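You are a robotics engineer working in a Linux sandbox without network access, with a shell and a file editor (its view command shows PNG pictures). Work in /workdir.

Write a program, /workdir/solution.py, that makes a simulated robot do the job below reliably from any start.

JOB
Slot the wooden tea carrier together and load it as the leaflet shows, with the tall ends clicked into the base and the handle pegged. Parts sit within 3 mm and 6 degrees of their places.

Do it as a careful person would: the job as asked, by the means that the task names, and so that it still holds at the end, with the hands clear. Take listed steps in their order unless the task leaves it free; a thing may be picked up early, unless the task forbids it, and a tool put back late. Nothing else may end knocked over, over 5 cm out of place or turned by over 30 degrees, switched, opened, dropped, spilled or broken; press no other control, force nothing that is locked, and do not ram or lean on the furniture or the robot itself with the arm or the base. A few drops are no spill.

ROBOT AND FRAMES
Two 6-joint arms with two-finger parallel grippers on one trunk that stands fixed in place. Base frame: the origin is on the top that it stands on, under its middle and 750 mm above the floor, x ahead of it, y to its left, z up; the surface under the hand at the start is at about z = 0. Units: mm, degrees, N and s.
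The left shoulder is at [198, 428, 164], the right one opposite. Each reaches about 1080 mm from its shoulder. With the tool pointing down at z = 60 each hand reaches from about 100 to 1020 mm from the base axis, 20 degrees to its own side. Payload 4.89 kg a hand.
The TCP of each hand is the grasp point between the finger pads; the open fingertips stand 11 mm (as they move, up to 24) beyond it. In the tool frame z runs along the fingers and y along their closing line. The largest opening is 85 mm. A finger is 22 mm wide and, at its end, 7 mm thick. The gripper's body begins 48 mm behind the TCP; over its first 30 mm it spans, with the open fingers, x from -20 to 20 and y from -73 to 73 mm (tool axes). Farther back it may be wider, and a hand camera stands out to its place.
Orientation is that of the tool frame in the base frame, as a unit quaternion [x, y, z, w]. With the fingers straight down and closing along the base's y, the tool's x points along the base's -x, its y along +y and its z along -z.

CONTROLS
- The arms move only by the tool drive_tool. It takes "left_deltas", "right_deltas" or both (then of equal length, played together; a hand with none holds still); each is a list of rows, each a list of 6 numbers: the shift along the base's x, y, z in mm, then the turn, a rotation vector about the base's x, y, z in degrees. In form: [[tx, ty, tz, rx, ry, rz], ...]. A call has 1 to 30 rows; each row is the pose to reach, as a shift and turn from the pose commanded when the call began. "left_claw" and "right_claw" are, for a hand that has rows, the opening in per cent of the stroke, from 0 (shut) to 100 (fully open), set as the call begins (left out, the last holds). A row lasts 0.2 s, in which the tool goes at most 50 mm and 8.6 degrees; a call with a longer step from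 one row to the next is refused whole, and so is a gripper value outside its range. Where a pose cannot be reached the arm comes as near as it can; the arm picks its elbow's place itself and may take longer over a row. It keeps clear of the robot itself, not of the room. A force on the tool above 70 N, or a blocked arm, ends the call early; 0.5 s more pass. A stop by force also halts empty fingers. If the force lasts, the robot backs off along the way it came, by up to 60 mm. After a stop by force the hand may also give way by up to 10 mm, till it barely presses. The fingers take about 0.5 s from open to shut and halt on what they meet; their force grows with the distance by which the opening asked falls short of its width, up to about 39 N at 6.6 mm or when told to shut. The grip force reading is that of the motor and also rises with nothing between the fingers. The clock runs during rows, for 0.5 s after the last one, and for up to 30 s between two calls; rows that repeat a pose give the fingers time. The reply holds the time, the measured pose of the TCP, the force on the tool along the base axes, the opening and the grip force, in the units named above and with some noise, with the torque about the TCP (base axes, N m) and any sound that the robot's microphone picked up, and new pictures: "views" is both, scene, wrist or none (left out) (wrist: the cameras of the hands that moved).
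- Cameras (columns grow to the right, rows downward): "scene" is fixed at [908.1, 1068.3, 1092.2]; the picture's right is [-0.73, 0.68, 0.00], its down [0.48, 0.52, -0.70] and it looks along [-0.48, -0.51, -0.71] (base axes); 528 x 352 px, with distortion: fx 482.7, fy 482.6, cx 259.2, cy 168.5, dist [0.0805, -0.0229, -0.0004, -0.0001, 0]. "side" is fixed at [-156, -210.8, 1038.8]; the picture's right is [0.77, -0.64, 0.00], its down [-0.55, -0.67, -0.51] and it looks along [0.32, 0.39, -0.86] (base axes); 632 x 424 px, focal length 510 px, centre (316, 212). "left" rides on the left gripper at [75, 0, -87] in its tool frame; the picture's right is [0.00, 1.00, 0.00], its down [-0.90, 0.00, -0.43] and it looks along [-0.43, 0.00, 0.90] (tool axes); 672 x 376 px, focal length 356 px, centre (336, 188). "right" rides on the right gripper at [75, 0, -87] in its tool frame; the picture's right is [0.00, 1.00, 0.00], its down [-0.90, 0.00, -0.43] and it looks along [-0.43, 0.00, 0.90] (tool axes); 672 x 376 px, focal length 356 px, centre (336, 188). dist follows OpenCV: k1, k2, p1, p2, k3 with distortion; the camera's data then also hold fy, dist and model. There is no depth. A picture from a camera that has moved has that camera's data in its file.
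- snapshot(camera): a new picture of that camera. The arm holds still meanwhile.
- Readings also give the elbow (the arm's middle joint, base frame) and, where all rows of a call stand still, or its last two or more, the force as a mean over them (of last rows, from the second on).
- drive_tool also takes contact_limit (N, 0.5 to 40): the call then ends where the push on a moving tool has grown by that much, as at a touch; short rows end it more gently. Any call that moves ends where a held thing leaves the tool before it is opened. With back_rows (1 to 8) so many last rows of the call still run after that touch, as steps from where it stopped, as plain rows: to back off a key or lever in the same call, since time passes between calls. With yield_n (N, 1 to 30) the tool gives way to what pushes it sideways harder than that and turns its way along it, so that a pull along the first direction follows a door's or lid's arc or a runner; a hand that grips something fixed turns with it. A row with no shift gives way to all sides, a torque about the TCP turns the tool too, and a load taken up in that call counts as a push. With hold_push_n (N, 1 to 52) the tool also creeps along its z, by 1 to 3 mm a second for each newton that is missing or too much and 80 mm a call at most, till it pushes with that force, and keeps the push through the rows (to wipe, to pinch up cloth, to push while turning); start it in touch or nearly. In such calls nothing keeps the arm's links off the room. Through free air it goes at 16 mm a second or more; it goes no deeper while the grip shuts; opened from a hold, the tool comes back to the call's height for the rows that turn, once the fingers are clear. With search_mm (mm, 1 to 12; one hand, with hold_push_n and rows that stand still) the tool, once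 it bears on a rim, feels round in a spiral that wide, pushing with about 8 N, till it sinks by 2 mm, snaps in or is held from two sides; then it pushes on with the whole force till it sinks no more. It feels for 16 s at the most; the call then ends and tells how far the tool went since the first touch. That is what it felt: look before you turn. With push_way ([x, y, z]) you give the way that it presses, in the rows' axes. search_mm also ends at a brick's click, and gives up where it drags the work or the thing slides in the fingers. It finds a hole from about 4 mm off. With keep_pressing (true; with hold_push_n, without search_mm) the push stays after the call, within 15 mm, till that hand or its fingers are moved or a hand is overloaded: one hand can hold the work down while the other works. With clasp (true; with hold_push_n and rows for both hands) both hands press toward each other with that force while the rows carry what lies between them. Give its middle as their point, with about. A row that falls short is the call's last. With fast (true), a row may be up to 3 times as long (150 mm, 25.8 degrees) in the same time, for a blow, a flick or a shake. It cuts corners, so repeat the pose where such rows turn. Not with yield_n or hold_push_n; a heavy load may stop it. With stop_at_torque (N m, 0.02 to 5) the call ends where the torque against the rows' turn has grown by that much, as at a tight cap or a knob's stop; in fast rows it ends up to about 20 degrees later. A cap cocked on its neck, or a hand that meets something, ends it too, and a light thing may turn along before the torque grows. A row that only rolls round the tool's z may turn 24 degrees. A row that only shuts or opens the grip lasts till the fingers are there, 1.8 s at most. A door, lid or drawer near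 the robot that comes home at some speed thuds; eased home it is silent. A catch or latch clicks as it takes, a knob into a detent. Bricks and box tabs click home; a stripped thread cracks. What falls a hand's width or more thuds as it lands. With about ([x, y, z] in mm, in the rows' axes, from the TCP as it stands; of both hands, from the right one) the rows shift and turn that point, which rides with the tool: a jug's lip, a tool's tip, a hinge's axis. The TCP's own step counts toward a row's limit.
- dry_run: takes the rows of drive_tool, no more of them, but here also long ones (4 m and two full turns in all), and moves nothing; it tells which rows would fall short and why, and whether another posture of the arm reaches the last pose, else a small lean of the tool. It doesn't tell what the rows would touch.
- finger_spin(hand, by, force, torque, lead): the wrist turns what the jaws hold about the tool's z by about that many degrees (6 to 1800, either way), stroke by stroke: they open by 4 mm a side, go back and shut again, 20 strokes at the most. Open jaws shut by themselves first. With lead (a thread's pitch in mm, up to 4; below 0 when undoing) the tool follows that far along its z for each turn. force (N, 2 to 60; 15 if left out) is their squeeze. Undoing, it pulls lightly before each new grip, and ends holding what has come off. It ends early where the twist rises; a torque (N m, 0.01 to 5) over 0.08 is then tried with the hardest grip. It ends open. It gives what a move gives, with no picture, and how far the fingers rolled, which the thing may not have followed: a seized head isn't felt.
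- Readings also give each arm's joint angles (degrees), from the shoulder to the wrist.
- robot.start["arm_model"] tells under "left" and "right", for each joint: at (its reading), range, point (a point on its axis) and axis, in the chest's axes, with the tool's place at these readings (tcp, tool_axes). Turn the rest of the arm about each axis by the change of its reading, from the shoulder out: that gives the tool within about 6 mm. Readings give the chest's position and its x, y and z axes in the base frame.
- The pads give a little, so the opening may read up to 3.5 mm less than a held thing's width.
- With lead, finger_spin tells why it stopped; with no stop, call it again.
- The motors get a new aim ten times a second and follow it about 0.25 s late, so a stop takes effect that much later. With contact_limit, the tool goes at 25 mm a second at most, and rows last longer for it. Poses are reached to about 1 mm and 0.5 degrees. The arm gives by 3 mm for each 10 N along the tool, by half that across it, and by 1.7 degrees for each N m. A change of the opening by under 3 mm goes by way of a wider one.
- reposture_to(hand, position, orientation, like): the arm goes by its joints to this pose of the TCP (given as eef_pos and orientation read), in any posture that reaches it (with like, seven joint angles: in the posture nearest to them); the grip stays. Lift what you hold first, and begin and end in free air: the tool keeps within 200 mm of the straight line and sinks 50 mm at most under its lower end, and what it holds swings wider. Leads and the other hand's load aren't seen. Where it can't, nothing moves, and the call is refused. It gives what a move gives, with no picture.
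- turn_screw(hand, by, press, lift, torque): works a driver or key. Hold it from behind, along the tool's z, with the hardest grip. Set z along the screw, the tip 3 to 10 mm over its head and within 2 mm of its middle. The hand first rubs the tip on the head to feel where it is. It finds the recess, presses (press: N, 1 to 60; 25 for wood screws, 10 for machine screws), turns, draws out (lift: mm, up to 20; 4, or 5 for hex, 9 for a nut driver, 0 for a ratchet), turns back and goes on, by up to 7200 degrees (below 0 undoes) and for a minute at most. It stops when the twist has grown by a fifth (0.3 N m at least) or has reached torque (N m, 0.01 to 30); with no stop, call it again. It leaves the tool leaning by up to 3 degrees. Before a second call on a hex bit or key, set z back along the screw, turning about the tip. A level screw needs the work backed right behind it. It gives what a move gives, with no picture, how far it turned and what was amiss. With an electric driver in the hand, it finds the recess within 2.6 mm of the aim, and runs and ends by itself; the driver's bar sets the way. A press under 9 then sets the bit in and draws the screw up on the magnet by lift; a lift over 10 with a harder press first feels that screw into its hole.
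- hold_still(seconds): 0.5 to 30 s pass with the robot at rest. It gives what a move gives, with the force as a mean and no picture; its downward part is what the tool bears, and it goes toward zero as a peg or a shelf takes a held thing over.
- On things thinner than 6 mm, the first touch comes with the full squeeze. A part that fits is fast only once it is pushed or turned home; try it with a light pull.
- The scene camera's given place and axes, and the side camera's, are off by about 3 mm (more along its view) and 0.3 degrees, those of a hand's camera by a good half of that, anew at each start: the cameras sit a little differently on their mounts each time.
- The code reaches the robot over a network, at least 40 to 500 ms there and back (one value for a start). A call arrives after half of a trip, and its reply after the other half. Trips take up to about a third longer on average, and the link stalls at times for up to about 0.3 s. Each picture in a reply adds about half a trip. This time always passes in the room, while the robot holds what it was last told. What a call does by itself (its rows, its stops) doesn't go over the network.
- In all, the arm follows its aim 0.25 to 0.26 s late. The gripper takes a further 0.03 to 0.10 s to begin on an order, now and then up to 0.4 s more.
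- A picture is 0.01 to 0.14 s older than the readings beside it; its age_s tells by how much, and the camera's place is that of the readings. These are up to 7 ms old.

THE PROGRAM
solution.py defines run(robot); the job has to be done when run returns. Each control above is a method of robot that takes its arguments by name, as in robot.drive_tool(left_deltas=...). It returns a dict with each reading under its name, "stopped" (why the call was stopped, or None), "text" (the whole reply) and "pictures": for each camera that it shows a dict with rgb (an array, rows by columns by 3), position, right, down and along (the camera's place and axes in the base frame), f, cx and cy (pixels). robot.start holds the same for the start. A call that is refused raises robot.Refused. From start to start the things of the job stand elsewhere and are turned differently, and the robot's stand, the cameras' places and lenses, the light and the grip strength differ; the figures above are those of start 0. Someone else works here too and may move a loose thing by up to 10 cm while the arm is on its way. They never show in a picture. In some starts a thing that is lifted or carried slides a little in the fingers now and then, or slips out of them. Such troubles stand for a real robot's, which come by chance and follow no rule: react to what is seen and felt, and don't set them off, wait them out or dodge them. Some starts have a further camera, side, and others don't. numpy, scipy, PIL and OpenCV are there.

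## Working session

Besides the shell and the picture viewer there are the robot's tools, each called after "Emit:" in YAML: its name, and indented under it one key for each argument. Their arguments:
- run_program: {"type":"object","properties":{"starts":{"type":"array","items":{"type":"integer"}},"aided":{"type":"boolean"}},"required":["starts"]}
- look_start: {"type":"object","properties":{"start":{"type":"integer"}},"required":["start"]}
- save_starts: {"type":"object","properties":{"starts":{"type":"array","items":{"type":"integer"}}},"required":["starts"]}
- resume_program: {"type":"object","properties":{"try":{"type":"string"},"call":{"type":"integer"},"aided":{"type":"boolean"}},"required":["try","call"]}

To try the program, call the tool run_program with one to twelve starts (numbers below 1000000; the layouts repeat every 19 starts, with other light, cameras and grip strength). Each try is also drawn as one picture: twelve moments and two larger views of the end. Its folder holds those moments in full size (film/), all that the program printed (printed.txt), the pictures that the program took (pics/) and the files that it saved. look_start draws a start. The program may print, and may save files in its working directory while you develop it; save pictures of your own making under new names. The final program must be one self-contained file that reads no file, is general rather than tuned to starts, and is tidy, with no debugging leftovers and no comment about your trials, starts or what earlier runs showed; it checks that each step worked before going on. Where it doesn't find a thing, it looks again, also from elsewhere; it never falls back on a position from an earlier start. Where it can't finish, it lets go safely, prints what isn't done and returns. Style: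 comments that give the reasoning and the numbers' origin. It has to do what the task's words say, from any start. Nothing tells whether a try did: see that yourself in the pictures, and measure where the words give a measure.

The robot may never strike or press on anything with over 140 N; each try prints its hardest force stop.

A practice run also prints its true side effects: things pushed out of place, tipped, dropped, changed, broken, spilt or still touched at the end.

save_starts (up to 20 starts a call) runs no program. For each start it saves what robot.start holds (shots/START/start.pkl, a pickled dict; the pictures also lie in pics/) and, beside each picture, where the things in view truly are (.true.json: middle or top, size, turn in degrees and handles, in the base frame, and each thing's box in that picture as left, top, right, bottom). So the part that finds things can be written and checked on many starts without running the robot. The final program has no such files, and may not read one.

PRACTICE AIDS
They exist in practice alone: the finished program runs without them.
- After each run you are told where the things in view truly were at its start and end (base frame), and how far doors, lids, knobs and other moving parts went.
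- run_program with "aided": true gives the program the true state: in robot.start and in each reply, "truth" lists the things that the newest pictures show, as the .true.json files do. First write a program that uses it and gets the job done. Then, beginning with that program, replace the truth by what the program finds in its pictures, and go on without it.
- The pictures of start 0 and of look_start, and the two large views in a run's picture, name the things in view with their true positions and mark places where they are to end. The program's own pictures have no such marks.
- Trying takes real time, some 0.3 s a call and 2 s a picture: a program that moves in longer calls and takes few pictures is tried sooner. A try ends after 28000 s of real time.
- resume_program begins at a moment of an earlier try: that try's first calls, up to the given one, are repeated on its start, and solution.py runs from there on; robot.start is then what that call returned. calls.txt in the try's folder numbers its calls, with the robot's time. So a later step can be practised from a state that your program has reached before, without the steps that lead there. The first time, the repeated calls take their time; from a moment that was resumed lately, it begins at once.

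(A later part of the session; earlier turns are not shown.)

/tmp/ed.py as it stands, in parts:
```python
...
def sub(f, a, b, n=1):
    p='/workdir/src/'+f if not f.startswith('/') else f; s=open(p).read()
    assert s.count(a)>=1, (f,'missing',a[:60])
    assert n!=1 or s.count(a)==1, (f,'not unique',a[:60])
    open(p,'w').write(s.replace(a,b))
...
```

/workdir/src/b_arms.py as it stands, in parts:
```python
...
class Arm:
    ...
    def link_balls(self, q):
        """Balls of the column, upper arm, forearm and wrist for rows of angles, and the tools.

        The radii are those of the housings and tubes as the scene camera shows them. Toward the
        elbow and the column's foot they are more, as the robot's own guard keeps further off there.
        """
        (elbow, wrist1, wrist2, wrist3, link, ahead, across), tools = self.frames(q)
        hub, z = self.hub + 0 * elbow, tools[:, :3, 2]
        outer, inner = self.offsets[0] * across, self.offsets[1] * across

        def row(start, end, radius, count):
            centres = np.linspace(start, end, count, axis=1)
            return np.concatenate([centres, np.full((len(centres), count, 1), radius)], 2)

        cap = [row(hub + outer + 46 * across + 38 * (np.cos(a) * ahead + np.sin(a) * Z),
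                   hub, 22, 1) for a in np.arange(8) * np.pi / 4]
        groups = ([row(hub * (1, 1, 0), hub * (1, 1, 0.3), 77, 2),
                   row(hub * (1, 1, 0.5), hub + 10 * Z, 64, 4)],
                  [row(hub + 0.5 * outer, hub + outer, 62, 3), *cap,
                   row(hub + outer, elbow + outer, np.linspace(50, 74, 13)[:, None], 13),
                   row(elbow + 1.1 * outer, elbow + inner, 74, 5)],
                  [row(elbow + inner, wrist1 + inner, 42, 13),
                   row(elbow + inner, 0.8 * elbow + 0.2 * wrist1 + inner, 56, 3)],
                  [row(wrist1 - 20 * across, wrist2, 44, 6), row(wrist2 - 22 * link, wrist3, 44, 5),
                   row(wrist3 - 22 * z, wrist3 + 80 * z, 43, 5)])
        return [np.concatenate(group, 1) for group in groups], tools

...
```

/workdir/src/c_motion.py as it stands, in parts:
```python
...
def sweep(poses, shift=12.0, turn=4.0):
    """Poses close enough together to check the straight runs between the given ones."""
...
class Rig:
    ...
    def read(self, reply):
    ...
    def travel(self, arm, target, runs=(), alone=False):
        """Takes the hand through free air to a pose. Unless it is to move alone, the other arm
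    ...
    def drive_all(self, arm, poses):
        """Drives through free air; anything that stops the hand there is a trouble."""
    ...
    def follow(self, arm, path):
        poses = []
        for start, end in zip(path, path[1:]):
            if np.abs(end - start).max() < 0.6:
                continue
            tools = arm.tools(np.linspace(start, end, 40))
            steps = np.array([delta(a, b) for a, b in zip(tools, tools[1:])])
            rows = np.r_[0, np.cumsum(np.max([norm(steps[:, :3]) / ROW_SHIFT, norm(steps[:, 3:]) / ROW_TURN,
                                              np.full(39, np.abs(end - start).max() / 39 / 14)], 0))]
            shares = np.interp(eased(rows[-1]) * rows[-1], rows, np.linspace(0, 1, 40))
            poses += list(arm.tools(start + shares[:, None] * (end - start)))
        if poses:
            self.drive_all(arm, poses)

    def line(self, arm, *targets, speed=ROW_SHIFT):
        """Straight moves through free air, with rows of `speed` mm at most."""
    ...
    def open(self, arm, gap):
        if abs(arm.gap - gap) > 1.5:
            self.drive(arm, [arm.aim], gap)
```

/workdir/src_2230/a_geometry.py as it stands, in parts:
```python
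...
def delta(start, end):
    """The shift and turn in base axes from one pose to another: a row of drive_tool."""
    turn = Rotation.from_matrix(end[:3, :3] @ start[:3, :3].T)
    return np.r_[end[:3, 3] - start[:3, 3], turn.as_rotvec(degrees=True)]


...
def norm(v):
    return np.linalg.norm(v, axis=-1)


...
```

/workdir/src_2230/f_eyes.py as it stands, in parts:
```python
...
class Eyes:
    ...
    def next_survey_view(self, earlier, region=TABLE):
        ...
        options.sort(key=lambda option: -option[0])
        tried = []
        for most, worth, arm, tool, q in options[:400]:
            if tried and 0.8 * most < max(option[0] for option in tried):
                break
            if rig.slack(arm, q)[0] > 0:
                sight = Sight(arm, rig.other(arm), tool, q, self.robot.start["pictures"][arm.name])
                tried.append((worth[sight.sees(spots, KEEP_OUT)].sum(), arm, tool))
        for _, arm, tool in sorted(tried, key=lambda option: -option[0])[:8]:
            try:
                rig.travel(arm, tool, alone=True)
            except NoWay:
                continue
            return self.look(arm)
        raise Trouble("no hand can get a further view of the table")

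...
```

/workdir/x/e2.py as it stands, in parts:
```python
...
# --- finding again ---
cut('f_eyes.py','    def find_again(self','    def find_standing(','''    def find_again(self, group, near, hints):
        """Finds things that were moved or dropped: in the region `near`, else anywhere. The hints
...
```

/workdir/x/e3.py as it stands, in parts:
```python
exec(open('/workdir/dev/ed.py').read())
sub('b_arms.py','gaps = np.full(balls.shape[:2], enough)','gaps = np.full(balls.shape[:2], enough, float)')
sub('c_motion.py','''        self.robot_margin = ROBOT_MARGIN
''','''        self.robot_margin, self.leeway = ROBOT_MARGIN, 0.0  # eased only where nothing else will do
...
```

```bash
cd /workdir; cat src/e_find.py
```

```text
# ---------------------------------------------------------------------------------------------
# Finding things anywhere on the table
# ---------------------------------------------------------------------------------------------

TABLE = (-100.0, 740.0), (-640.0, 920.0)  # x and y of the part that is searched
# Edges agree by 0.5 to 0.9 where a thing is, by 0.3 if it is far and dim, and by 0.45 at the
# most where another thing mimics it from afar.
DOUBTFUL, PRESENT, SURE = 0.25, 0.38, 0.55

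# Colours as ranges of log(red / blue) and log(red / green), wide enough for the cameras' casts.
TINTS = {CUP: ((-0.2, 0.6), (-0.2, 0.2)), CREAMER: ((-0.25, 0.9), (-0.2, 0.4)),
         POT: ((-2, -0.15), (-1, 0)), LID: ((-2, -0.3), (-1, -0.1)),
         PEG: ((0.3, 1.6), (0.1, 0.7)), RAIL: ((0.3, 2), (0.42, 2)), TALL_END: ((0.4, 2), (0.2, 0.9)),
         **dict.fromkeys((CROSS, CENTRE, BAR), ((0.12, 1.1), (-0.02, 0.4)))}


def tinted(shape, colours):
    """Which of the colours a thing may have."""
    levels = np.log(colours + 14.0)
    tints, (low, high) = levels[..., :1] - levels[..., [2, 1]], np.transpose(TINTS[shape])
    return np.all((tints > low) & (tints < high), -1)


def ring_points(radius, z):
    return [(radius * np.cos(a), radius * np.sin(a), z) for a in np.arange(12) * np.pi / 6]


SKINS = {CUP: ring_points(26, 68), CREAMER: ring_points(21, 74), POT: ring_points(25, 58),
         LID: ring_points(18, 8), PEG: ring_points(2, 40), RAIL: beads((-100, 0, 41), (100, 0, 41), 20)}


def right_colour(views, thing, things):
    """Whether a thing has its colour in most of the views that show it."""
    if thing.shape not in SKINS:
        return True
    points, right = apply(thing.pose, SKINS[thing.shape]), []
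    for view in views:
        seen = view.sees(points, [other for other in things if other is not thing])
        columns, rows = np.round(view.project(points[seen])).astype(int).T
        right += list(tinted(thing.shape, view.rgb[rows, columns]))
    return len(right) > 0 and np.mean(right) > 0.4


class Chart:
    """The views redrawn on the table's grid as if all in them lay at one height. What truly
    lies at that height falls on the same cells in all of them."""

    def __init__(self, views, things, height, region, cell=2.0):
        self.cell = cell
        self.xs, self.ys = (np.arange(low, high, cell) for low, high in region)
        points = np.stack(np.meshgrid(self.xs, self.ys, [height]), -1)[:, :, 0]
        self.edges = np.zeros(points.shape[:2], np.complex64)
        self.count = np.zeros(points.shape[:2], np.float32)
        self.warmth = np.zeros(points.shape[:2], np.float32)  # red above blue, as of bare wood
        for view in views:
            coarse = points[2::5, 2::5]
            seen = view.sees(coarse.reshape(-1, 3), things).reshape(coarse.shape[:2])
            seen = cv2.resize(seen.astype(np.float32), points.shape[1::-1]) > 0.7
            if seen.any():
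                box = ndimage.find_objects(seen.astype(int))[0]
                rgb = cv2.remap(view.rgb, view.project(points[box]).astype(np.float32), None,
                                cv2.INTER_LINEAR, borderMode=cv2.BORDER_REPLICATE)
                self.edges[box] += seen[box] * (edge_field(rgb) @ (1, 1j))
                self.warmth[box] += seen[box] * (rgb[..., 0].astype(float) - rgb[..., 2])
                self.count[box] += seen[box]

    def agreement(self, points, tangents):
        """For a pattern of edges put down at each cell: the summed agreement, and the count."""
        cells = np.round(points[:, :2] / self.cell).astype(int)
        reach = np.abs(cells).max()
        kernel = np.zeros((2 * reach + 1, 2 * reach + 1), np.complex64)
        kernel[cells[:, 1] + reach, cells[:, 0] + reach] = -(tangents[:, :2] @ (1, 1j)) ** 2

        def spread(values, weights):
            return cv2.filter2D(np.ascontiguousarray(values), -1, np.ascontiguousarray(weights),
                                borderType=cv2.BORDER_CONSTANT)

        return np.array([spread(self.edges.real, kernel.real) + spread(self.edges.imag, kernel.imag),
                         spread(self.count, np.abs(kernel))])

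    def peaks(self, scores, least, yaws=0):
        """Poses on the table where the scores are highest for 12 mm around, the best first."""
        tops = (scores == ndimage.maximum_filter(scores, int(24 / self.cell))) & (scores > least)
        rows, columns = np.argwhere(tops)[np.argsort(-scores[tops])[:80]].T
        yaws = np.broadcast_to(yaws, scores.shape)[rows, columns]
        return [pose(x, y, 0, yaw) for x, y, yaw in zip(self.xs[columns], self.ys[rows], yaws)]


class Kit:
    """Things that stand together, as (shape, pose in the first one's frame); the heights of
    their clearest edges, and the turn after which they look the same."""

    def __init__(self, members, heights, period=0, number=1):
        self.members, self.heights, self.period, self.number = members, heights, period, number
        self.shape = members[0][0]

    def at(self, frame):
        group = [Thing(shape, frame @ offset) for shape, offset in self.members]
        for thing in group:
            thing.group, thing.fallen = group, tilt_of(frame) > 45
        return group

    def pattern(self, height):
        """Points and tangents of the level top edges at one height."""
        rows = [np.c_[apply(offset, shape.samples[:, :3]), shape.samples[:, 3:6] @ offset[:3, :3].T]
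                [np.maximum(shape.samples[:, 8], shape.samples[:, 11]) > 0.9] for shape, offset in self.members]
        rows = np.vstack(rows)
        rows = rows[np.abs(rows[:, 2] - height) < 1.5]
        return rows[:, :3], rows[:, 3:]


HERE = np.eye(4)
KITS = [Kit([(BASE, HERE)], [18], 180),
        Kit([(END_RACK, HERE)] + [(TALL_END if abs(y) > 20 else CROSS, pose(0, y, RACK_FLOOR))
                                  for y in (-60, -20, 20, 60)], [18, 57], 180),
        Kit([(RAIL_RACK, HERE)] + [(CENTRE if y < 0 else RAIL, pose(0, y, RACK_FLOOR))
                                   for y in (-40, 0, 40)], [18, 47], 360),
        Kit([(BAR, pose(z=BAR_REST))], [38], 180), Kit([(BAR_RACK, HERE)], [24], 180),
        Kit([(CUP, HERE)], [68], number=4), Kit([(POT, HERE)], [58]), Kit([(LID, HERE)], [10, 26]),
        Kit([(CREAMER, HERE)], [74]), Kit([(PEG, HERE)], [], number=2)]
LYING = pose(z=7, pitch=90) @ pose(z=-36)  # a peg on its side, about the middle of its head


def edge_guesses(views, things, kit, region):
    """A list, in a list, of the poses at which a kit's top edges agree best with the charts."""
    layers = [(Chart(views, things, height, region, 3.5 if kit.period else 2.0), *kit.pattern(height))
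              for height in kit.heights]
    chart = layers[0][0]
    best, best_yaw = np.full(chart.count.shape, -1.0), np.zeros(chart.count.shape)
    for yaw in np.arange(0, min(kit.period, 180) or 1, 3.0):
        turn = pose(yaw=yaw)
        total, count = sum(layer.agreement(apply(turn, points), apply(turn, tangents))
                           for layer, points, tangents in layers)
        scores = total / (count + 0.5 * sum(len(points) for _, points, _ in layers))
        best_yaw[scores > best] = yaw
        best = np.maximum(best, scores)
    return [chart.peaks(best, 0.1, best_yaw)]


def peg_guesses(views, things, region):
    """Lists of poses of a standing and of a lying peg, where a spot of its head's size is warmer
    than its surroundings. It is too small to be told by its edges alone."""
    guesses = []
    for height, posture in ((40, HERE), (7, LYING)):
        chart = Chart(views, things, height, region)
        spot, around = (cv2.GaussianBlur(chart.warmth, (0, 0), width / chart.cell)
                        / (cv2.GaussianBlur(chart.count, (0, 0), width / chart.cell) + 0.2) for width in (4, 14))
        guesses.append([at @ posture for at in chart.peaks((spot - around) * (chart.count > 0), 6)])
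    return guesses


def overlaps(thing, others):
    """Whether a thing would stand inside one of the others."""
    low, high = thing.shape.low, thing.shape.high
    core = [(low + high) / 2 + (high - low) * np.array(share) for share in itertools.product(
        (-0.3, 0, 0.3), (-0.3, 0, 0.3), (-0.4, 0, 0.3))]
    return gaps_to(others, np.c_[apply(thing.pose, core), np.ones(len(core))][None])[0] < 0


def fit_on_table(views, group, things, reach, swing):
    """Fits things that stand or lie on the table as one, within `reach` mm and `swing` degrees
    of their poses, and returns how well their edges then agree."""
    first = group[0]
    frame = pose(*(apply(first.pose, (0, 0, 36)) if first.shape is PEG else first.middle)[:2])
    body = Body(group, [4, 4, 0, 0, 0, swing and 10], frame)
    scan(views, body, things, [reach, reach, 0, 0, 0, swing])
    fit(views, [body], things)
    return support(views, group, things)


def sightings(views, things, kit, region=TABLE):
    """(agreement, things) for the places among the known things where a kit seems to stand,
    the likeliest first."""
    found = []
    for guesses in edge_guesses(views, things, kit, region) if kit.heights else peg_guesses(views, things, region):
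        free = (guess for guess in guesses if not overlaps(kit.at(guess)[0], things))
        for guess in itertools.islice(free, kit.number + (1 if kit.period else 3)):
            swing = 180 if kit.shape is CREAMER or tilt_of(guess) > 45 else 3 if kit.period else 0
            for turn in (0, 180) if kit.period == 360 else (0,):
                group = kit.at(guess @ pose(yaw=turn))
                score = fit_on_table(views, group, things, 5, swing)
                if all(right_colour(views, thing, things + group) for thing in group):
                    found.append((score, group))
    return sorted(found, key=lambda sighting: -sighting[0])


def find_leaflet(views):
    """The leaflet, as the place of a white border with something darker outside; or None."""
    def border(inset):
        up = np.array([0.5, 0, 0.866])
        corners = [up * v + Y * u for u, v in ((inset - 210, 300), (inset - 210, inset),
                                               (210 - inset, inset), (210 - inset, 300))]
        return np.vstack([np.linspace(start, end, 11) for start, end in zip(corners, corners[1:])])

    frames = pose(520, 140) @ grid_of([140, 600, 0, 0, 0, 12], [8, 12, 1, 1, 1, 3])
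    total = np.zeros((2, len(frames)))
    for view in views:
        white = view.rgb.min(2) / np.float32(255)
        for part in np.array_split(np.arange(len(frames)), 8):
            inner, outer = (view.project(border(inset) @ frames[part, :3, :3].transpose(0, 2, 1)
                                         + frames[part, None, :3, 3]).astype(np.float32) for inset in (10, -10))
            seen = view.inside(inner) & view.inside(outer)
            step = cv2.remap(white, inner, None, cv2.INTER_LINEAR) - cv2.remap(white, outer, None, cv2.INTER_LINEAR)
            total[:, part] += np.sum(step * seen, 1), np.sum(seen, 1)
    leaflet = Thing(LEAFLET, frames[np.argmax(total[0] / (total[1] + 20))])
    return leaflet if fit_on_table(views, [leaflet], [], 14, 3) > PRESENT else None


def find_in_hand(views, body, things):
    """Puts a held thing, whose body has the tool's frame, where it shows best. Between the pads
    it can only slide and turn in their plane; a small slide is likelier than a large one."""
    start, swing, tried = body.frame, body.spread[4], []
    for ranges, pixels in (([8, 0, 8, 0, 1.5 * swing, 0], 2.5), ([24, 0, 18, 0, 12 * swing, 0], 4.5)):
        body.place(start)
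        scan(views, body, things, ranges, pixels)
        scan(views, body, things, [2, 0, 2, 0, swing / 2, 0], 1.2)
        tried.append((support(views, body.members, things) - 0.1 * len(tried), body.frame))
        if tried[0][0] > SURE:
            break
    body.place(max(tried, key=lambda option: option[0])[1])
    body.prior = body.frame


# ---------------------------------------------------------------------------------------------
# Finding a thing that has fallen, and may lie any way up on anything
# ---------------------------------------------------------------------------------------------

def out_of_place(view, things):
    """For each pixel, from 0 to 1, how unlike it is to the known thing that should show there.
    Darker does not count, for that is mostly shadow."""
    behind = np.zeros(view.size[::-1], np.int32)
    solids = [(apply(thing.pose, solid.corners), number)
              for number, thing in enumerate(things, 1) for solid in thing.shape.solids]
    for corners, number in sorted(solids, key=lambda solid: solid[0][:, 2].max()):
        if apply(inv(view.camera), corners)[:, 2].min() > 5:
            cv2.fillConvexPoly(behind, cv2.convexHull(np.round(view.project(corners)).astype(np.int32)), number)
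    red, green, blue = np.log(cv2.GaussianBlur(view.rgb, (0, 0), 0.7) + 14.0).transpose(2, 0, 1)
    colours, odds = np.dstack([red - green, green - blue, red]), np.zeros(behind.shape)
    for number in np.unique(behind):
        off = colours[behind == number] - np.median(colours[behind == number], 0)
        usual = np.maximum(3.7 * np.median(np.abs(off), 0), (0.07, 0.09, 0.45))  # 2.5 deviations
        odds[behind == number] = np.sum((np.maximum(off, (-9, -9, 0)) / usual) ** 2, 1) ** 2
    return odds / (1 + odds)


def clues_in(view, shape, things):
    """A copy of a view for a search. Its field keeps the edges that the known things do not
    account for, and gains a third layer for what is out of place and has the sought colour."""
    solid = [thing for thing in things if thing.shape.round or thing.shape in (LEAFLET, MAST)]
    pixels = np.stack(np.meshgrid(*(np.arange(1.5, size, 4) for size in view.size)), -1)
    rays = apply(view.camera, np.insert((pixels - view.centre) / view.f, 2, 1, 2) * 1500).reshape(-1, 3)
    free = in_sight(view.camera[:3, 3], rays, [*view.hands, *solid], view.links).reshape(pixels.shape[:2])
    free = cv2.resize(ndimage.minimum_filter(free, 2).astype(np.uint8), view.size)
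    coloured = tinted(shape, cv2.GaussianBlur(view.rgb, (0, 0), 0.7))
    strange = free * coloured * out_of_place(view, things)
    for thing in (thing for thing in things if thing not in solid and len(thing.shape.samples)):
        for pixel in view.project(edges_in(view, [thing], things)[0]):
            cv2.circle(free, np.round(pixel).astype(int), 3, 0, -1)
    edges = view.field * free[..., None]
    edges -= cv2.GaussianBlur(edges, (0, 0), 25) * free[..., None]  # the wood's grain
    edges *= np.where(ndimage.maximum_filter(coloured, 5), 1, 0.3)[..., None]
    view = copy.copy(view)
    view.field = np.dstack([edges, strange]).astype(np.float32)
    return view


class Search:
    """Guesses at the pose of a thing's middle. Each climbs to its own best, while the views are
    blurred less and less and the worse guesses drop out."""

    ROUNDS = (1200, 6), (500, 4), (200, 2.5), (60, 1.3)  # guesses kept, and blur in mm

    def __init__(self, views, shape, things, region, random):
        self.shape, self.region, self.random = shape, region, random
        clues, middle = [clues_in(view, shape, things) for view in views], np.r_[np.mean(region, 1), 0]
        self.views = {blur: [view.blurred(blur * view.f / norm(view.camera[:3, 3] - middle)) for view in clues]
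                      for _, blur in self.ROUNDS}
        edges = shape.samples
        if shape.round:
            edges = np.vstack([np.hstack(shape.edges_seen_from(300 * (X + up * Z))[:2]) for up in (-1, 1)])
        self.edges = random.permutation(np.c_[edges[:, :3] - shape.middle, edges[:, 3:]])
        inner = random.uniform(shape.low, shape.high, (2000, 3))
        self.inner = inner[shape.distance(inner) < -2] - shape.middle

    def scores(self, poses, blur=ROUNDS[-1][1]):
        """The agreement of the edges, with a bonus for covering what is out of place."""
        edges, total, cover = self.edges[:int(400 / blur)], np.zeros((2, len(poses))), 0
        inner = self.inner[:int(100 / blur)] @ poses[:, :3, :3].transpose(0, 2, 1) + poses[:, None, :3, 3]
        for view in self.views[blur]:
            eye = np.einsum("nij,ni->nj", poses[:, :3, :3], view.camera[:3, 3] - poses[:, :3, 3])
            if self.shape.round:  # its contour is that for an eye on its x, so it is spun toward the eye
                spins = twist(np.degrees(np.arctan2(eye[:, 1:2], eye[:, :1])) * np.eye(6)[5])
                total += agreement(view, edges[:, :3], edges[:, 3:6], poses @ spins)
            else:
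                facing = [eye @ normals.T > np.sum(normals * edges[:, :3], 1)
                          for normals in (edges[:, 6:9], edges[:, 9:12])]
                total += agreement(view, edges[:, :3], edges[:, 3:6], poses, np.logical_or(*facing))
            cover += cv2.remap(view.field, view.project(inner).astype(np.float32), None, cv2.INTER_NEAREST)[..., 2]
        return (total[0] / (total[1] + len(edges)) + min(0.4, 0.8 / blur) * cover.mean(1) / len(self.views[blur])
                + 0.01 * np.minimum(inner[..., 2].min(1), 0))

    def strewn(self, count):
        """Poses in which the thing may have come to rest. Half of them are flat on one side, and
        most have their lowest point on the table, or on the base or a rack."""
        shape, random = self.shape, self.random
        flat = Rotation.from_rotvec(random.uniform(-np.pi, np.pi, (count // 2, 1)) * Z)
        flat *= Rotation.create_group("O")[random.integers(24, size=count // 2)]
        turns = Rotation.concatenate([flat, Rotation.random(count // 2, random)])
        lowest = (turns.as_matrix()[:, 2] @ (shape.corners - shape.middle).T).min(1)
        return twist(np.c_[random.uniform(*np.transpose(self.region), (count, 2)),
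                           random.choice([0, 0, 0, 18, 18, 35, 55, 70], count) - lowest, turns.as_rotvec(degrees=True)])

    def steps(self, count, size):
        """Changes of a few of the six numbers, from a third of the size to 12 times as much. The
        turns are about the thing's corners and edges, so that one edge can stay where it fits."""
        half, random = (self.shape.high - self.shape.low) / 2, self.random
        strides = np.r_[1, 1, 1, np.degrees(1 / np.sqrt(half @ half - half ** 2))]  # 1 mm at its ends
        steps = twist(random.normal(0, size, (count, 6)) * strides * (random.random((count, 6)) < 0.4)
                      * 10 ** random.uniform(-0.5, 1.1, (count, 1)))
        pivots = half * random.integers(-1, 2, (count, 3))
        steps[:, :3, 3] += pivots - np.einsum("nij,nj->ni", steps[:, :3, :3], pivots)
        return steps

    def best(self, count):
        """So many of the best poses that differ from each other."""
        def top(poses, keep, blur):
            return poses[np.argsort(-self.scores(poses, blur))[:keep]]

        batches = 4 + int(np.prod(np.ptp(self.region, 1)) / 100 ** 2)
        poses = np.vstack([top(self.strewn(30000), 200, self.ROUNDS[0][1]) for _ in range(batches)])
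        for keep, blur in self.ROUNDS:
            poses = top(poses, keep, blur)
            for _ in range(12):
                tries = poses[:, None] @ self.steps(16 * len(poses), blur).reshape(-1, 16, 4, 4)
                tries[:, 0] = poses
                scores = self.scores(tries.reshape(-1, 4, 4), blur).reshape(-1, 16)
                poses = tries[np.arange(len(poses)), scores.argmax(1)]
        found = []
        for at in top(poses, *self.ROUNDS[-1]):
            if all(norm(at[:3, 3] - T[:3, 3]) > 8 or abs(at[:3, 2] @ T[:3, 2]) < 0.97 for T in found):
                found.append(at)
        return found[:count]


def unrest(thing, things):
    """How far a thing is from being at rest: in the air, sunk into something, or with its middle
    beside all that bears it. Upright, it may stand in a slot that the solids leave filled."""
    gaps = gaps_to([GROUND, *things], thing.balls[:, None])
    borne = cv2.convexHull(thing.balls[gaps < max(gaps.min(), 0) + 6, :2].astype(np.float32))
    sunk = 0 if tilt_of(thing.pose) < 6 and thing.pose[2, 3] > -2 else -gaps.min()
    return max(gaps.min() - 2, sunk - 3, 0) + max(-cv2.pointPolygonTest(borne, thing.middle[:2], True) - 4, 0)


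def squared(shape, frame):
    """A pose of a thing's middle, turned about its top till the nearest of its axes is upright."""
    up = frame[2, :3]
    axis = np.sign(up) * (np.abs(up) == np.abs(up).max())
    if shape.round and not axis[2]:
        axis = unit(up * (1, 1, 0))
    top = axis * (shape.high - shape.middle)
    turn = unit(np.cross(axis, up)) * np.degrees(np.arccos(min(axis @ up, 1)))
    return frame @ pose(*top) @ twist(np.r_[0, 0, 0, turn]) @ pose(*-top)


def fit_fallen(views, thing, things, region, hints, random):
    """Puts a thing where it shows best, in a region or near one of the poses that are hinted at.
    Returns how well its edges then agree."""
    shape, results = thing.shape, []
    search = Search(views, shape, things, region, random)
    # It looks much the same turned over; and a hidden foot lets an upright board seem to lean.
    frames = [at @ pose(roll=roll) for at in search.best(6) for roll in (0, 90 if shape is BAR else 180)]
    starts = [(frame, False) for frame in frames] + [(squared(shape, frame), True) for frame in frames]
    for frame, square in starts + [(at @ pose(*shape.middle), tilt_of(at) < 1) for at in hints]:
        thing.pose = frame @ pose(*-shape.middle)
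        swings = np.array([5, 5, 5 * (shape is CREAMER or not shape.round)])
        if square and not shape.round:
            swings = np.where(np.abs(frame[2, :3]) > 0.9, 5, 0.3)
        body = Body([thing], [4, 4, 4, *swings], frame)
        if square or shape is CREAMER:
            scan(views, body, things, [3, 3, 3, 0, 0, 0] if shape.round else [14, 3, 3, 0, 0, 0])
        if shape is CREAMER:
            scan(views, body, things, [0, 0, 0, 0, 0, 180])
        fit(views, [body], things)
        if right_colour(views, thing, things):
            agreed, likely = support(views, [thing], things), np.abs(body.frame[2, :3]).max() > 0.998
            merit = agreed + search.scores(body.frame[None])[0] + 0.1 * likely - 0.015 * min(unrest(thing, things), 15)
            results.append((merit, agreed, thing.pose))
    _, agreed, thing.pose = max(results, key=lambda result: result[0], default=(0, 0, thing.pose))
    return agreed


def canonical(shape, at):
    """Of the poses that look like `at`, the one that the grips are made for: the bar with its
    top up, and a round thing with its y level."""
    if shape is BAR and at[2, 2] < 0:
        return at @ pose(z=14, roll=180)
    if shape.round and shape is not CREAMER:
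        return at @ pose(yaw=np.degrees(np.arctan2(at[2, 1], at[2, 0])))
    return at
```

```bash
cd /workdir; cat dev/log.py | head -120; cat dev/lg.sh; cat dev/kall.sh; grep -h -o "the arm would meet[^.;]*" runs/03[0-4]*/log.txt | sort | uniq -c
```

```text
# ---- development log (not part of the final program) ----
import pickle, time, base64, zlib, io, traceback, builtins
np.set_printoptions(precision=1, suppress=True, linewidth=200)
LOG = None
def log(*a):
    global LOG
    LOG = LOG or open('log.txt', 'a')
    builtins.print(*a, file=LOG, flush=True)
def print(*a):
    log('>>', *a)
    if a[0].startswith('Giving up'): log(traceback.format_exc())
    if 'is in its place' not in a[0] and SAID.get(a[0][:40], 0) < 2: builtins.print(f'#{Counting.it.n}', a[0][:110])
    SAID[a[0][:40]] = SAID.get(a[0][:40], 0) + 1
SAID = {}
def pp(T): return np.r_[T[:3,3],Rotation.from_matrix(T[:3,:3]).as_euler('ZYX',degrees=True)].round(1)
class Counting:
    def __init__(s, robot, n=0): s.r, s.n, s.start, s.Refused, s.seen = robot, n, robot.start, robot.Refused, {}; Counting.it = s; s.t0 = time.time(); s.truths = {}
    def __getattr__(s, name):
        f = getattr(s.r, name)
        def call(**k):
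            out = f(**k); s.n += 1; s.last = out
            if name != 'snapshot':
                a = 'left' if 'left_deltas' in k else 'right'
                extra = [l for l in out['text'].splitlines() if ':' not in l[:24] or l.startswith(('heard', 'stopped', 'note'))]
                log(f'   #{s.n} t{out["time_s"]:.0f}', a[0], len(k[a + '_deltas']), {q: v for q, v in k.items() if 'deltas' not in q} or '', np.array(out[a + '_eef_pos']), 'F', np.array(out[a + '_force']), 'gap', out[a + '_finger_gap'], *extra)
            else:
                log(f'   #{s.n} snap', k['camera'])
                if out.get('truth'): s.truths[s.n] = out['truth']; pickle.dump(out['truth'], open(f'truth_{s.n}.pkl', 'wb'))
            return out
        return call
def _named():
    g = {k: v for k, v in globals().items() if isinstance(v, (type, Shape, Thing)) and getattr(v, '__module__', None) == Thing.__module__}
    return g
def save_state(job):
    ids = {id(v): k for k, v in _named().items()}; ids[id(job.rig.robot)] = 'ROBOT'
    class P(pickle.Pickler):
        def persistent_id(s, o): return ids.get(id(o))
    pics = {k: {q: v for q, v in p.items() if q != 'rgb'} for k, p in job.rig.robot.start['pictures'].items()}
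    with open(f'state_{job.rig.robot.n}.pkl', 'wb') as f: P(f).dump((job, pics))
def load_state(robot, data):
    g = dict(_named(), ROBOT=robot)
    class U(pickle.Unpickler):
        def persistent_load(s, k): return g[k]
    job, pics = U(io.BytesIO(data)).load()
    robot.start = dict(robot.start, pictures={k: dict(p, rgb=np.zeros((376, 672, 3), np.uint8)) for k, p in pics.items()})
    return job
def shot(view, members, things, name, s=2):
    im = cv2.resize(view.rgb[:, :, ::-1], None, fx=s, fy=s, interpolation=cv2.INTER_CUBIC)
    P, _, _ = edges_in(view, list(members), things)
    for p in (view.project(P) + .5) * s - .5: cv2.circle(im, tuple(np.round(p * 8).astype(int)), 6, (0, 255, 0), -1, cv2.LINE_AA, 3)
    cv2.imwrite(name + '.jpg', im[::-1, ::-1])
def wrapped(cls, name):
    def deco(g):
        f = getattr(cls, name); setattr(cls, name, lambda *a, **k: g(f, *a, **k))
    return deco
@wrapped(Job, 'step')
def _(f, s):
    Counting.it.job = s; save_state(s); log(f'== step at #{s.rig.robot.n} real {time.time() - s.rig.robot.t0:.0f}s cpu {time.process_time():.0f}s'); return f(s)
@wrapped(Hands, 'grasp')
def _(f, s, plan, r):
    log('GRASP', plan.thing.name, pp(plan.thing.pose), plan.arm.name, 'grip', pp(plan.grip.tool), *(('to', plan.place.host.name, pp(plan.place.at), 'drop', plan.place.drop) if plan.place else ['rough']))
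    h = f(s, plan, r); log(' grasped at', pp(plan.thing.pose), 'hold off', untwist(h @ plan.grip.tool)); return h
def dump(name, obj):
    ids = {id(v): k for k, v in _named().items()}; ids[id(Counting.it)] = 'ROBOT'
    class P(pickle.Pickler):
        def persistent_id(s, o): return ids.get(id(o))
    with open(name + '.pkl', 'wb') as f: P(f).dump(obj)
View.__getstate__ = lambda s: {k: v for k, v in s.__dict__.items() if k not in ('rgb', 'light', 'field')}
def _copy_view(s): v = object.__new__(View); v.__dict__.update(s.__dict__); return v
View.__copy__ = _copy_view
@wrapped(Eyes, 'look')
def _(f, s, arm):
    v = f(s, arm); v.call = s.rig.robot.n; v.position = np.array(s.rig.robot.last['pictures'][arm.name]['position']); return v
def truth_line(thing, views):
    "true offset of a thing from the base, beside the believed one"
    ts = [t for v in views for t in Counting.it.truths.get(v.call, ())]
    base = [t for t in ts if t['name'] == 'grooved base']; b = [t for t in Counting.it.job.rig.things if t.shape is BASE][0]
    ts = [t for t in ts if thing.name.split()[-1] in t['name'].split()[1:] and norm(np.array(t['centre']) - thing.middle) < 30]
    if not ts or not base: return ''
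    t = min(ts, key=lambda t: norm(np.array(t['centre']) - thing.middle))
    R = pose(yaw=yaw_of(b.pose))[:3, :3]
    true = R.T @ (np.array(t['centre']) - base[-1]['centre']); mine = R.T @ (thing.middle - b.middle)
    return f"TRUE {true} tilt {t['tilt']} yaw {wrap(t['yaw'] - base[-1]['yaw'], 180):.0f} mine-true {mine - true} tilt {tilt_of(thing.pose):.1f}"
@wrapped(Hands, 'measure')
def _(f, s, plan, views, **k):
    dump(f'm{s.rig.robot.n}', (s, plan, views, k))
    g, h = plan.arm.grip, plan.place.host.pose; f(s, plan, views, **k); T = s.rig.things
    log(f' measured m{s.rig.robot.n}', plan.thing.name, len(views), 'slip', untwist(plan.arm.grip @ inv(g)), 'host', untwist(inv(h) @ plan.place.host.pose)[[0, 1, 2, 5]], 'sup', np.array([100 * support([v], [plan.thing], T) for v in views]).astype(int), 'goal', pp(inv(plan.goal) @ plan.thing.pose), truth_line(plan.thing, views))
    for k, v in enumerate(views): shot(v, plan.place.host.group + [plan.thing], T, f'm{s.rig.robot.n}_{k}')
for _name in ('lower', 'slide', 'peg'):
    @wrapped(Hands, _name)
    def _(f, s, plan, _name=_name):
        ok = f(s, plan); log(' ', _name, ok, pp(inv(plan.goal) @ plan.thing.pose)); return ok
@wrapped(Hands, 'peg_top')
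def _(f, s, plan):
    h = f(s, plan); log(' peg top', round(h, 1)); return h
@wrapped(Job, 'error_of')
def _(f, s, thing, views):
    dump(f'c{s.rig.robot.n}_{thing.name[:3]}', (s, thing, views))
    e = f(s, thing, views)
    log(f' error c{s.rig.robot.n}', thing.name, len(views), None if e is None else round(e, 2), pp(inv(s.carrier[0].pose @ s.places[thing]) @ thing.pose)[:4], 'sup', round(support(views, [thing], s.rig.things), 2), truth_line(thing, views))
    for k, v in enumerate(views): shot(v, s.carrier, s.rig.things, f'c{s.rig.robot.n}_{k}')
    return e
@wrapped(Job, 'mend')
def _(f, s, thing):
    print(f'mend {thing.name} {s.errors.get(thing, 0):.2f}'); f(s, thing)
@wrapped(Eyes, 'confirm')
def _(f, s, group, views, *a):
    b = group[0].pose; ok = f(s, group, views, *a)
    log(' confirm', group[0].name, ok, untwist(inv(b) @ group[0].pose)[[0, 1, 5]], round(support(views, group, s.rig.things), 2)); return ok
def truth_near(thing, views):
    ts = [t for v in views for t in Counting.it.truths.get(v.call, ()) if thing.name.split()[-1] in t['name'].split()[1:] and 'rack' not in t['name']]
    t = min(ts, key=lambda t: norm(np.array(t['centre']) - thing.middle) - 300 * (t['tilt'] > 8), default=None)
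    return t and f"TRUE {t['centre']} tilt {t['tilt']} yaw {t['yaw']} mine-true {thing.middle - t['centre']}"
_fit_fallen = fit_fallen
def fit_fallen(views, thing, things, region, hints, random):
    name = f'f{Counting.it.n}'; dump(name, (thing, things, views, region)); pickle.dump(hints, open(name + "h.pkl", "wb")); t0 = time.process_time()
    score = _fit_fallen(views, thing, things, region, hints, random)
#!/bin/bash
# lg.sh run from to : log lines between two call numbers
awk -v a=$2 -v b=$3 '/^   #[0-9]+ /{n=substr($1,2)+0} n>=a && n<=b' /workdir/runs/$1/log.txt | sed 's/np.float64//g; s/\(left\|right\) joints allow[^]]*]//g; s/stopped in row \([0-9]*\).*tool got/STOP\1/; s/contact_limit/cl/; s/  */ /g' | cut -c1-${4:-170}
#!/bin/bash
# kinematic job on the given layouts, two at a time
cd /workdir; printf '%s\n' "$@" | OMP_NUM_THREADS=1 xargs -P2 -I{} sh -c 'timeout ${TMO:-200} python3 dev/k1.py {} 2>&1 | tail -3 | sed "s/ (T\[[^]]*\])//g" | cut -c1-900 || true'
      8 the arm would meet the other arm
      6 the arm would meet the robot's body
```

```bash
cd /workdir; cat runs/034_start84/printed.txt | head -20; tail -30 runs/034_start84/log.txt | cut -c1-330
```

```text
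#10 Giving up: no hand can get a further view of the table.
#10 Not done: tall end not in its place, tall end not in its place, cross board not in its place, cross board not 
   #7 t19 l 16  [696.2 182.4 424.2] F [ 0.7 -0.6 -0.4] gap 85.0 left joints allow a turn about the tool's z of: [150.0, -190.0]
   #8 t20 l 16  [679.2 202.5 437.5] F [-0.8 -1.   0.6] gap 85.0 left hand out of reach, approached as far as the arm can: row 3 (row 3: the arm would meet the other arm; short by 4.0 mm and 1.0 degrees) left joints allow a turn about the tool's z of: [150.0, -200.0]
   #9 t21 r 16  [128.7 101.5 438. ] F [ 0.2 -0.4  0.5] gap 85.1 right hand out of reach, approached as far as the arm can: row 1 (row 1: the arm would meet the other arm; short by 10.0 mm and 1.0 degrees) right joints allow a turn about the tool's z of: [0.0, -120.0]
   #10 t22 l 15  [677.9 203.9 438.1] F [0.2 0.1 1. ] gap 85.0 left hand out of reach, approached as far as the arm can: row 1 (row 1: the arm would meet the other arm; short by 8.0 mm and 0.0 degrees) left joints allow a turn about the tool's z of: [0.0, -200.0]
>> Giving up: no hand can get a further view of the table.
Traceback (most recent call last):
  File "solution.py", line 3049, in run
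    job.work()
    ~~~~~~~~^^
  File "solution.py", line 3108, in <lambda>
    f = getattr(cls, name); setattr(cls, name, lambda *a, **k: g(f, *a, **k))
                                                               ~^^^^^^^^^^^^
  File "solution.py", line 3224, in _
    s.eyes.survey(); Eyes.survey = lambda s: None
    ~~~~~~~~~~~~~^^
  File "solution.py", line 3108, in <lambda>
    f = getattr(cls, name); setattr(cls, name, lambda *a, **k: g(f, *a, **k))
                                                               ~^^^^^^^^^^^^
  File "solution.py", line 3181, in _
    f(s)
    ~^^^
  File "solution.py", line 1829, in survey
    views.append(self.next_survey_view(views))
                 ~~~~~~~~~~~~~~~~~~~~~^^^^^^^
  File "solution.py", line 1793, in next_survey_view
    raise Trouble("no hand can get a further view of the table")
<run_path>.Trouble: no hand can get a further view of the table

>> Not done: tall end not in its place, tall end not in its place, cross board not in its place, cross board not in its place, centre board not in its place, side rail not in its place, side rail not in its place, handle bar not in its place, peg not in its place, peg not in its place, cup not in its place, cup not in its place,
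== end at #10 real 20s cpu 1s
```

```bash
cd /workdir; grep -H "the arm would meet" runs/03[0-4]*/log.txt | sed 's/ F \[[^]]*\]//; s/hand out of reach, approached as far as the arm can: //; s/\(left\|right\) joints allow.*//' | cut -c6-210; sed -n 120,200p dev/log.py
```

```text
032_start57/log.txt:   #7 t22 l 20  [431.2 512.6 563. ] gap 85.1 left row 17 (row 17: the arm would meet the other arm; short by 16.0 mm and 1.0 degrees) 
033_start67/log.txt:   #282 t480 r 25  [369.4  36.5 504.6] gap 16.4 right row 11 (row 11: the arm would meet the other arm; short by 30.0 mm and 8.0 degrees) 
033_start68/log.txt:   #772 t1423 l 6 {'contact_limit': 5} [-67.9 222.7  44.7] gap 32.9 left row 5 (row 5: the arm would meet the robot's body; short by 5.0 mm and 0.0 degrees) 
033_start69/log.txt:   #6 t16 l 21  [643.9 250.1 334.3] gap 85.5 left row 8 (row 8: the arm would meet the other arm; short by 7.0 mm and 1.0 degrees) 
033_start72/log.txt:   #6 t15 l 21  [641.1 243.5 332.6] gap 84.9 left row 9 (row 9: the arm would meet the other arm; short by 11.0 mm and 1.0 degrees) 
033_start73/log.txt:   #676 t1142 l 6 {'contact_limit': 5} [146.2 641.4  41.1] gap 32.6 left row 6 (row 6: the arm would meet the robot's body; short by 5.0 mm and 0.0 degrees) 
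033_start74/log.txt:   #515 t968 r 7 {'contact_limit': 5} [ 248.7 -391.2   79.9] gap 22.2 right row 7 (row 7: the arm would meet the robot's body; short by 5.0 mm and 0.0 degrees) 
033_start76/log.txt:   #793 t1503 l 6 {'contact_limit': 5} [ 74.9 565.9  44.3] gap 33.3 left row 6 (row 6: the arm would meet the robot's body; short by 5.0 mm and 0.0 degrees) 
034_start84/log.txt:   #8 t20 l 16  [679.2 202.5 437.5] gap 85.0 left row 3 (row 3: the arm would meet the other arm; short by 4.0 mm and 1.0 degrees) 
034_start84/log.txt:   #9 t21 r 16  [128.7 101.5 438. ] gap 85.1 right row 1 (row 1: the arm would meet the other arm; short by 10.0 mm and 1.0 degrees) 
034_start84/log.txt:   #10 t22 l 15  [677.9 203.9 438.1] gap 85.0 left row 1 (row 1: the arm would meet the other arm; short by 8.0 mm and 0.0 degrees) 
034_start85/log.txt:   #925 t1718 r 2  [ 232.3 -191.1   62.2] gap 61.4 right row 1 (row 1: the arm would meet the robot's body; short by 4.0 mm and 1.0 degrees) 
034_start87/log.txt:   #6 t15 l 21  [643.4 253.4 335.8] gap 85.2 left row 8 (row 8: the arm would meet the other arm; short by 11.0 mm and 1.0 degrees) 
034_start87/log.txt:   #874 t1426 l 6 {'contact_limit': 5} [-69.  222.1  42.6] gap 33.4 left row 6 (row 6: the arm would meet the robot's body; short by 7.0 mm and 0.0 degrees) 
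    score = _fit_fallen(views, thing, things, region, hints, random)
    log(' fallen', name, thing.name, len(views), f'score {score:.2f} cpu {time.process_time() - t0:.0f}', thing.middle, f'tilt {tilt_of(thing.pose):.0f}', truth_near(thing, views))
    for k, v in enumerate(views[:3]): shot(v, [thing], things, f'{name}_{k}')
    return score
@wrapped(Hands, 'hand_over')
def _(f, s, give, take):
    log('HANDOVER', give.thing.name, pp(give.goal), 'taker grip', pp(take.grip.tool)); f(s, give, take)
@wrapped(Eyes, 'survey')
def _(f, s):
    f(s)
    for t in s.rig.things:
        if t is t.group[0]: log(' found', t.name, pp(t.pose))
    for a in s.rig.arms: log(' eye', a.name, untwist(a.eye), round(a.level, 1))
_run = run
def run(robot):
    if 'BLOB' in globals():
        robot = Counting(robot, CALL); job = load_state(robot, zlib.decompress(base64.b64decode(BLOB))); job.rig.read(robot.start)
        Eyes.survey = lambda s: None
        globals()['Job'] = lambda robot: job
    else:
        robot = Counting(robot)
    try: _run(robot)
    finally: log(f'== end at #{robot.n} real {time.time() - robot.t0:.0f}s cpu {time.process_time():.0f}s')
```

```bash
cd /workdir; cat > /tmp/e1.py <<'EOF'
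exec(open('/workdir/dev/ed.py').read())
sub('b_arms.py', """np.linspace(50, 74, 13)[:, None], 13),
                   row(elbow + 1.1 * outer, elbow + inner, 74, 5)],""", """np.linspace(50, 80, 13)[:, None], 13),
                   row(elbow + 1.1 * outer, elbow + inner, 86, 5)],""")
sub('c_motion.py', """        if poses:
            self.drive_all(arm, poses)

""", """        passed = [arm.aim, *poses]
        try:
            if poses:
                self.drive_all(arm, poses)
        except NoWay:  # where the guard has stopped an arm, it refuses nearly all but the way back
            reached = np.argmin([norm(delta(T, arm.tool)) for T in poses])
            self.drive_all(arm, sweep([arm.tool, *passed[reached::-1][:3]], 30, 6)[1:])
            raise

""")
sub('f_eyes.py', """        for _, arm, tool in sorted(tried, key=lambda option: -option[0])[:8]:
            try:
                rig.travel(arm, tool, alone=True)
""", """        for alone, (_, arm, tool) in itertools.product((True, False), sorted(tried, key=lambda option: -option[0])[:8]):
            try:
                rig.travel(arm, tool, alone=alone)
""")
EOF
python3 /tmp/e1.py; ./build.sh; time dev/kall.sh 0 1 2 3 4 5 6 7 8 9 10 11 12 13 14 15 16 17 18 | cut -c1-260
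```

```text
3058 solution.py
Still running in the background as job /tmp/bash_jobs.1000/e35c3dd87a16 (pid 8833).
```

```bash
cat /tmp/bash_jobs.1000/e35c3dd87a16/stdout /tmp/bash_jobs.1000/e35c3dd87a16/stderr
```

```text
3058 solution.py
1 56s calls 277 rows 1745 pics 102 tal:l tal:l cro:l cro:l cen:r sid:r sid:r han:r peg:r peg:r15 cup:r15 cup:r15 cup:r15 cup:r15 sug:r15 cre:r lid:l
0 60s calls 278 rows 1886 pics 102 tal:l tal:l cro:l cro:l cen:r sid:r sid:r han:l peg:l peg:r15 cup:r15 cup:r15 cup:r cup:r sug:r15 cre:l lid:l30
3 68s calls 283 rows 1897 pics 102 tal:r tal:l cro:l cro:l cen:r sid:r sid:r han:l peg:l peg:r cup:r15 cup:r15 cup:r cup:r sug:r15 cre:r lid:r
2 80s calls 281 rows 1993 pics 102 tal:r tal:l cro:l cro:l cen:r sid:r sid:r han:l15 peg:l peg:r15 cup:r15 cup:r cup:r15 cup:l15 sug:l15 cre:r lid:r
4 53s calls 278 rows 1857 pics 102 tal:r tal:l cro:l cro:l cen:r sid:r sid:r han:l peg:l peg:l cup:r cup:r15 cup:r15 cup:r15 sug:r15 cre:l lid:r
5 64s calls 276 rows 1720 pics 102 tal:l tal:l cro:l cro:l cen:r sid:r sid:r han:l peg:r peg:r cup:l15 cup:l15 cup:l15 cup:l15 sug:l15 cre:r lid:r
6 64s calls 279 rows 1862 pics 102 tal:l tal:l cro:l cro:l cen:r sid:r sid:r han:l peg:l peg:l cup:l15 cup:l15 cup:l15 cup:l sug:r15 cre:l30 lid:r
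7 66s calls 280 rows 1871 pics 102 tal:l tal:l cro:l cro:l cen:r sid:r sid:r han:l peg:l peg:l cup:r15 cup:r cup:r cup:r sug:r15 cre:l lid:r
8 81s calls 303 rows 2115 pics 109 tal:l cre:l30>T tal:l>[ 50. -87.   0.] tal:l cro:l cro:l cen:l sid:r sid:r15 han:l peg:l45 peg:l15 cup:r15 cup:r15 cup:r15 cup:l sug:r15 cre:r lid:r
10 66s calls 280 rows 1869 pics 102 tal:l tal:l cro:l cro:l cen:r sid:r sid:r han:l peg:l peg:l cup:l15 cup:r15 cup:r cup:r sug:r15 cre:l lid:l45
9 140s calls 293 rows 2209 pics 102 tal:r tal:l cro:l cro:l cen:r sid:r sid:r han:l <<Trouble: no free way for the left hand to [-127.  126.  190.].>> peg:l peg:l cup:r15 cup:r15 cup:r15 cup:r sug:r15 cre:r lid:r
11 52s calls 288 rows 1936 pics 105 tal:r tal:r>[-86.  34. -40.] tal:l cro:l cro:l cen:r sid:r sid:r han:l peg:l peg:l45 cup:l15 cup:l15 cup:l cup:r sug:r15 cre:l lid:r
12 54s calls 281 rows 1939 pics 102 tal:l tal:l cro:l cro:l cen:r sid:r sid:r han:l peg:l peg:r15 cup:r15 cup:r15 cup:r cup:r sug:r15 cre:r lid:r15
13 99s calls 298 rows 2229 pics 105 tal:l tal:l>[-20. -27. -12.] tal:l cro:l cro:l cen:r sid:r sid:r han:l peg:r peg:r45 cup:l15 cup:l15 cup:l cup:l15 sug:l15 cre:l15 lid:l
14 89s calls 286 rows 2058 pics 102 tal:r tal:l cro:l cro:l cen:r sid:r sid:r han:l peg:r peg:r30 cup:l15 cup:r15 cup:r15 cup:l15 sug:l15 cre:l lid:l
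15 62s calls 281 rows 1859 pics 102 tal:l tal:l cro:l cro:l cen:r sid:r sid:r han:l peg:l peg:r cup:r15 cup:r15 cup:r cup:r15 sug:r15 cre:r15 lid:l
16 61s calls 296 rows 2078 pics 105 tal:l tal:l>[15. -0.  0.] tal:l15 cro:r cro:l15 cen:l sid:l sid:r han:l peg:l peg:r cup:r15 cup:r15 cup:r cup:l15 sug:l15 cre:r lid:l
17 84s calls 301 rows 2077 pics 106 tal:l tal:l cro:l cro:l cen:r sid:r sid:r han:r15 peg:l peg:l cup:l15 cup:l15 cup:l cup:l15 sug:r45>T sug:r15 cre:r15 lid:l
18 81s calls 287 rows 1959 pics 102 tal:r tal:l cro:l cro:l cen:r sid:r sid:r han:l peg:l peg:r cup:r15 cup:r15 cup:r cup:r sug:r15 cre:r lid:r

real	11m37.638s
user	17m43.082s
sys	0m8.437s
```

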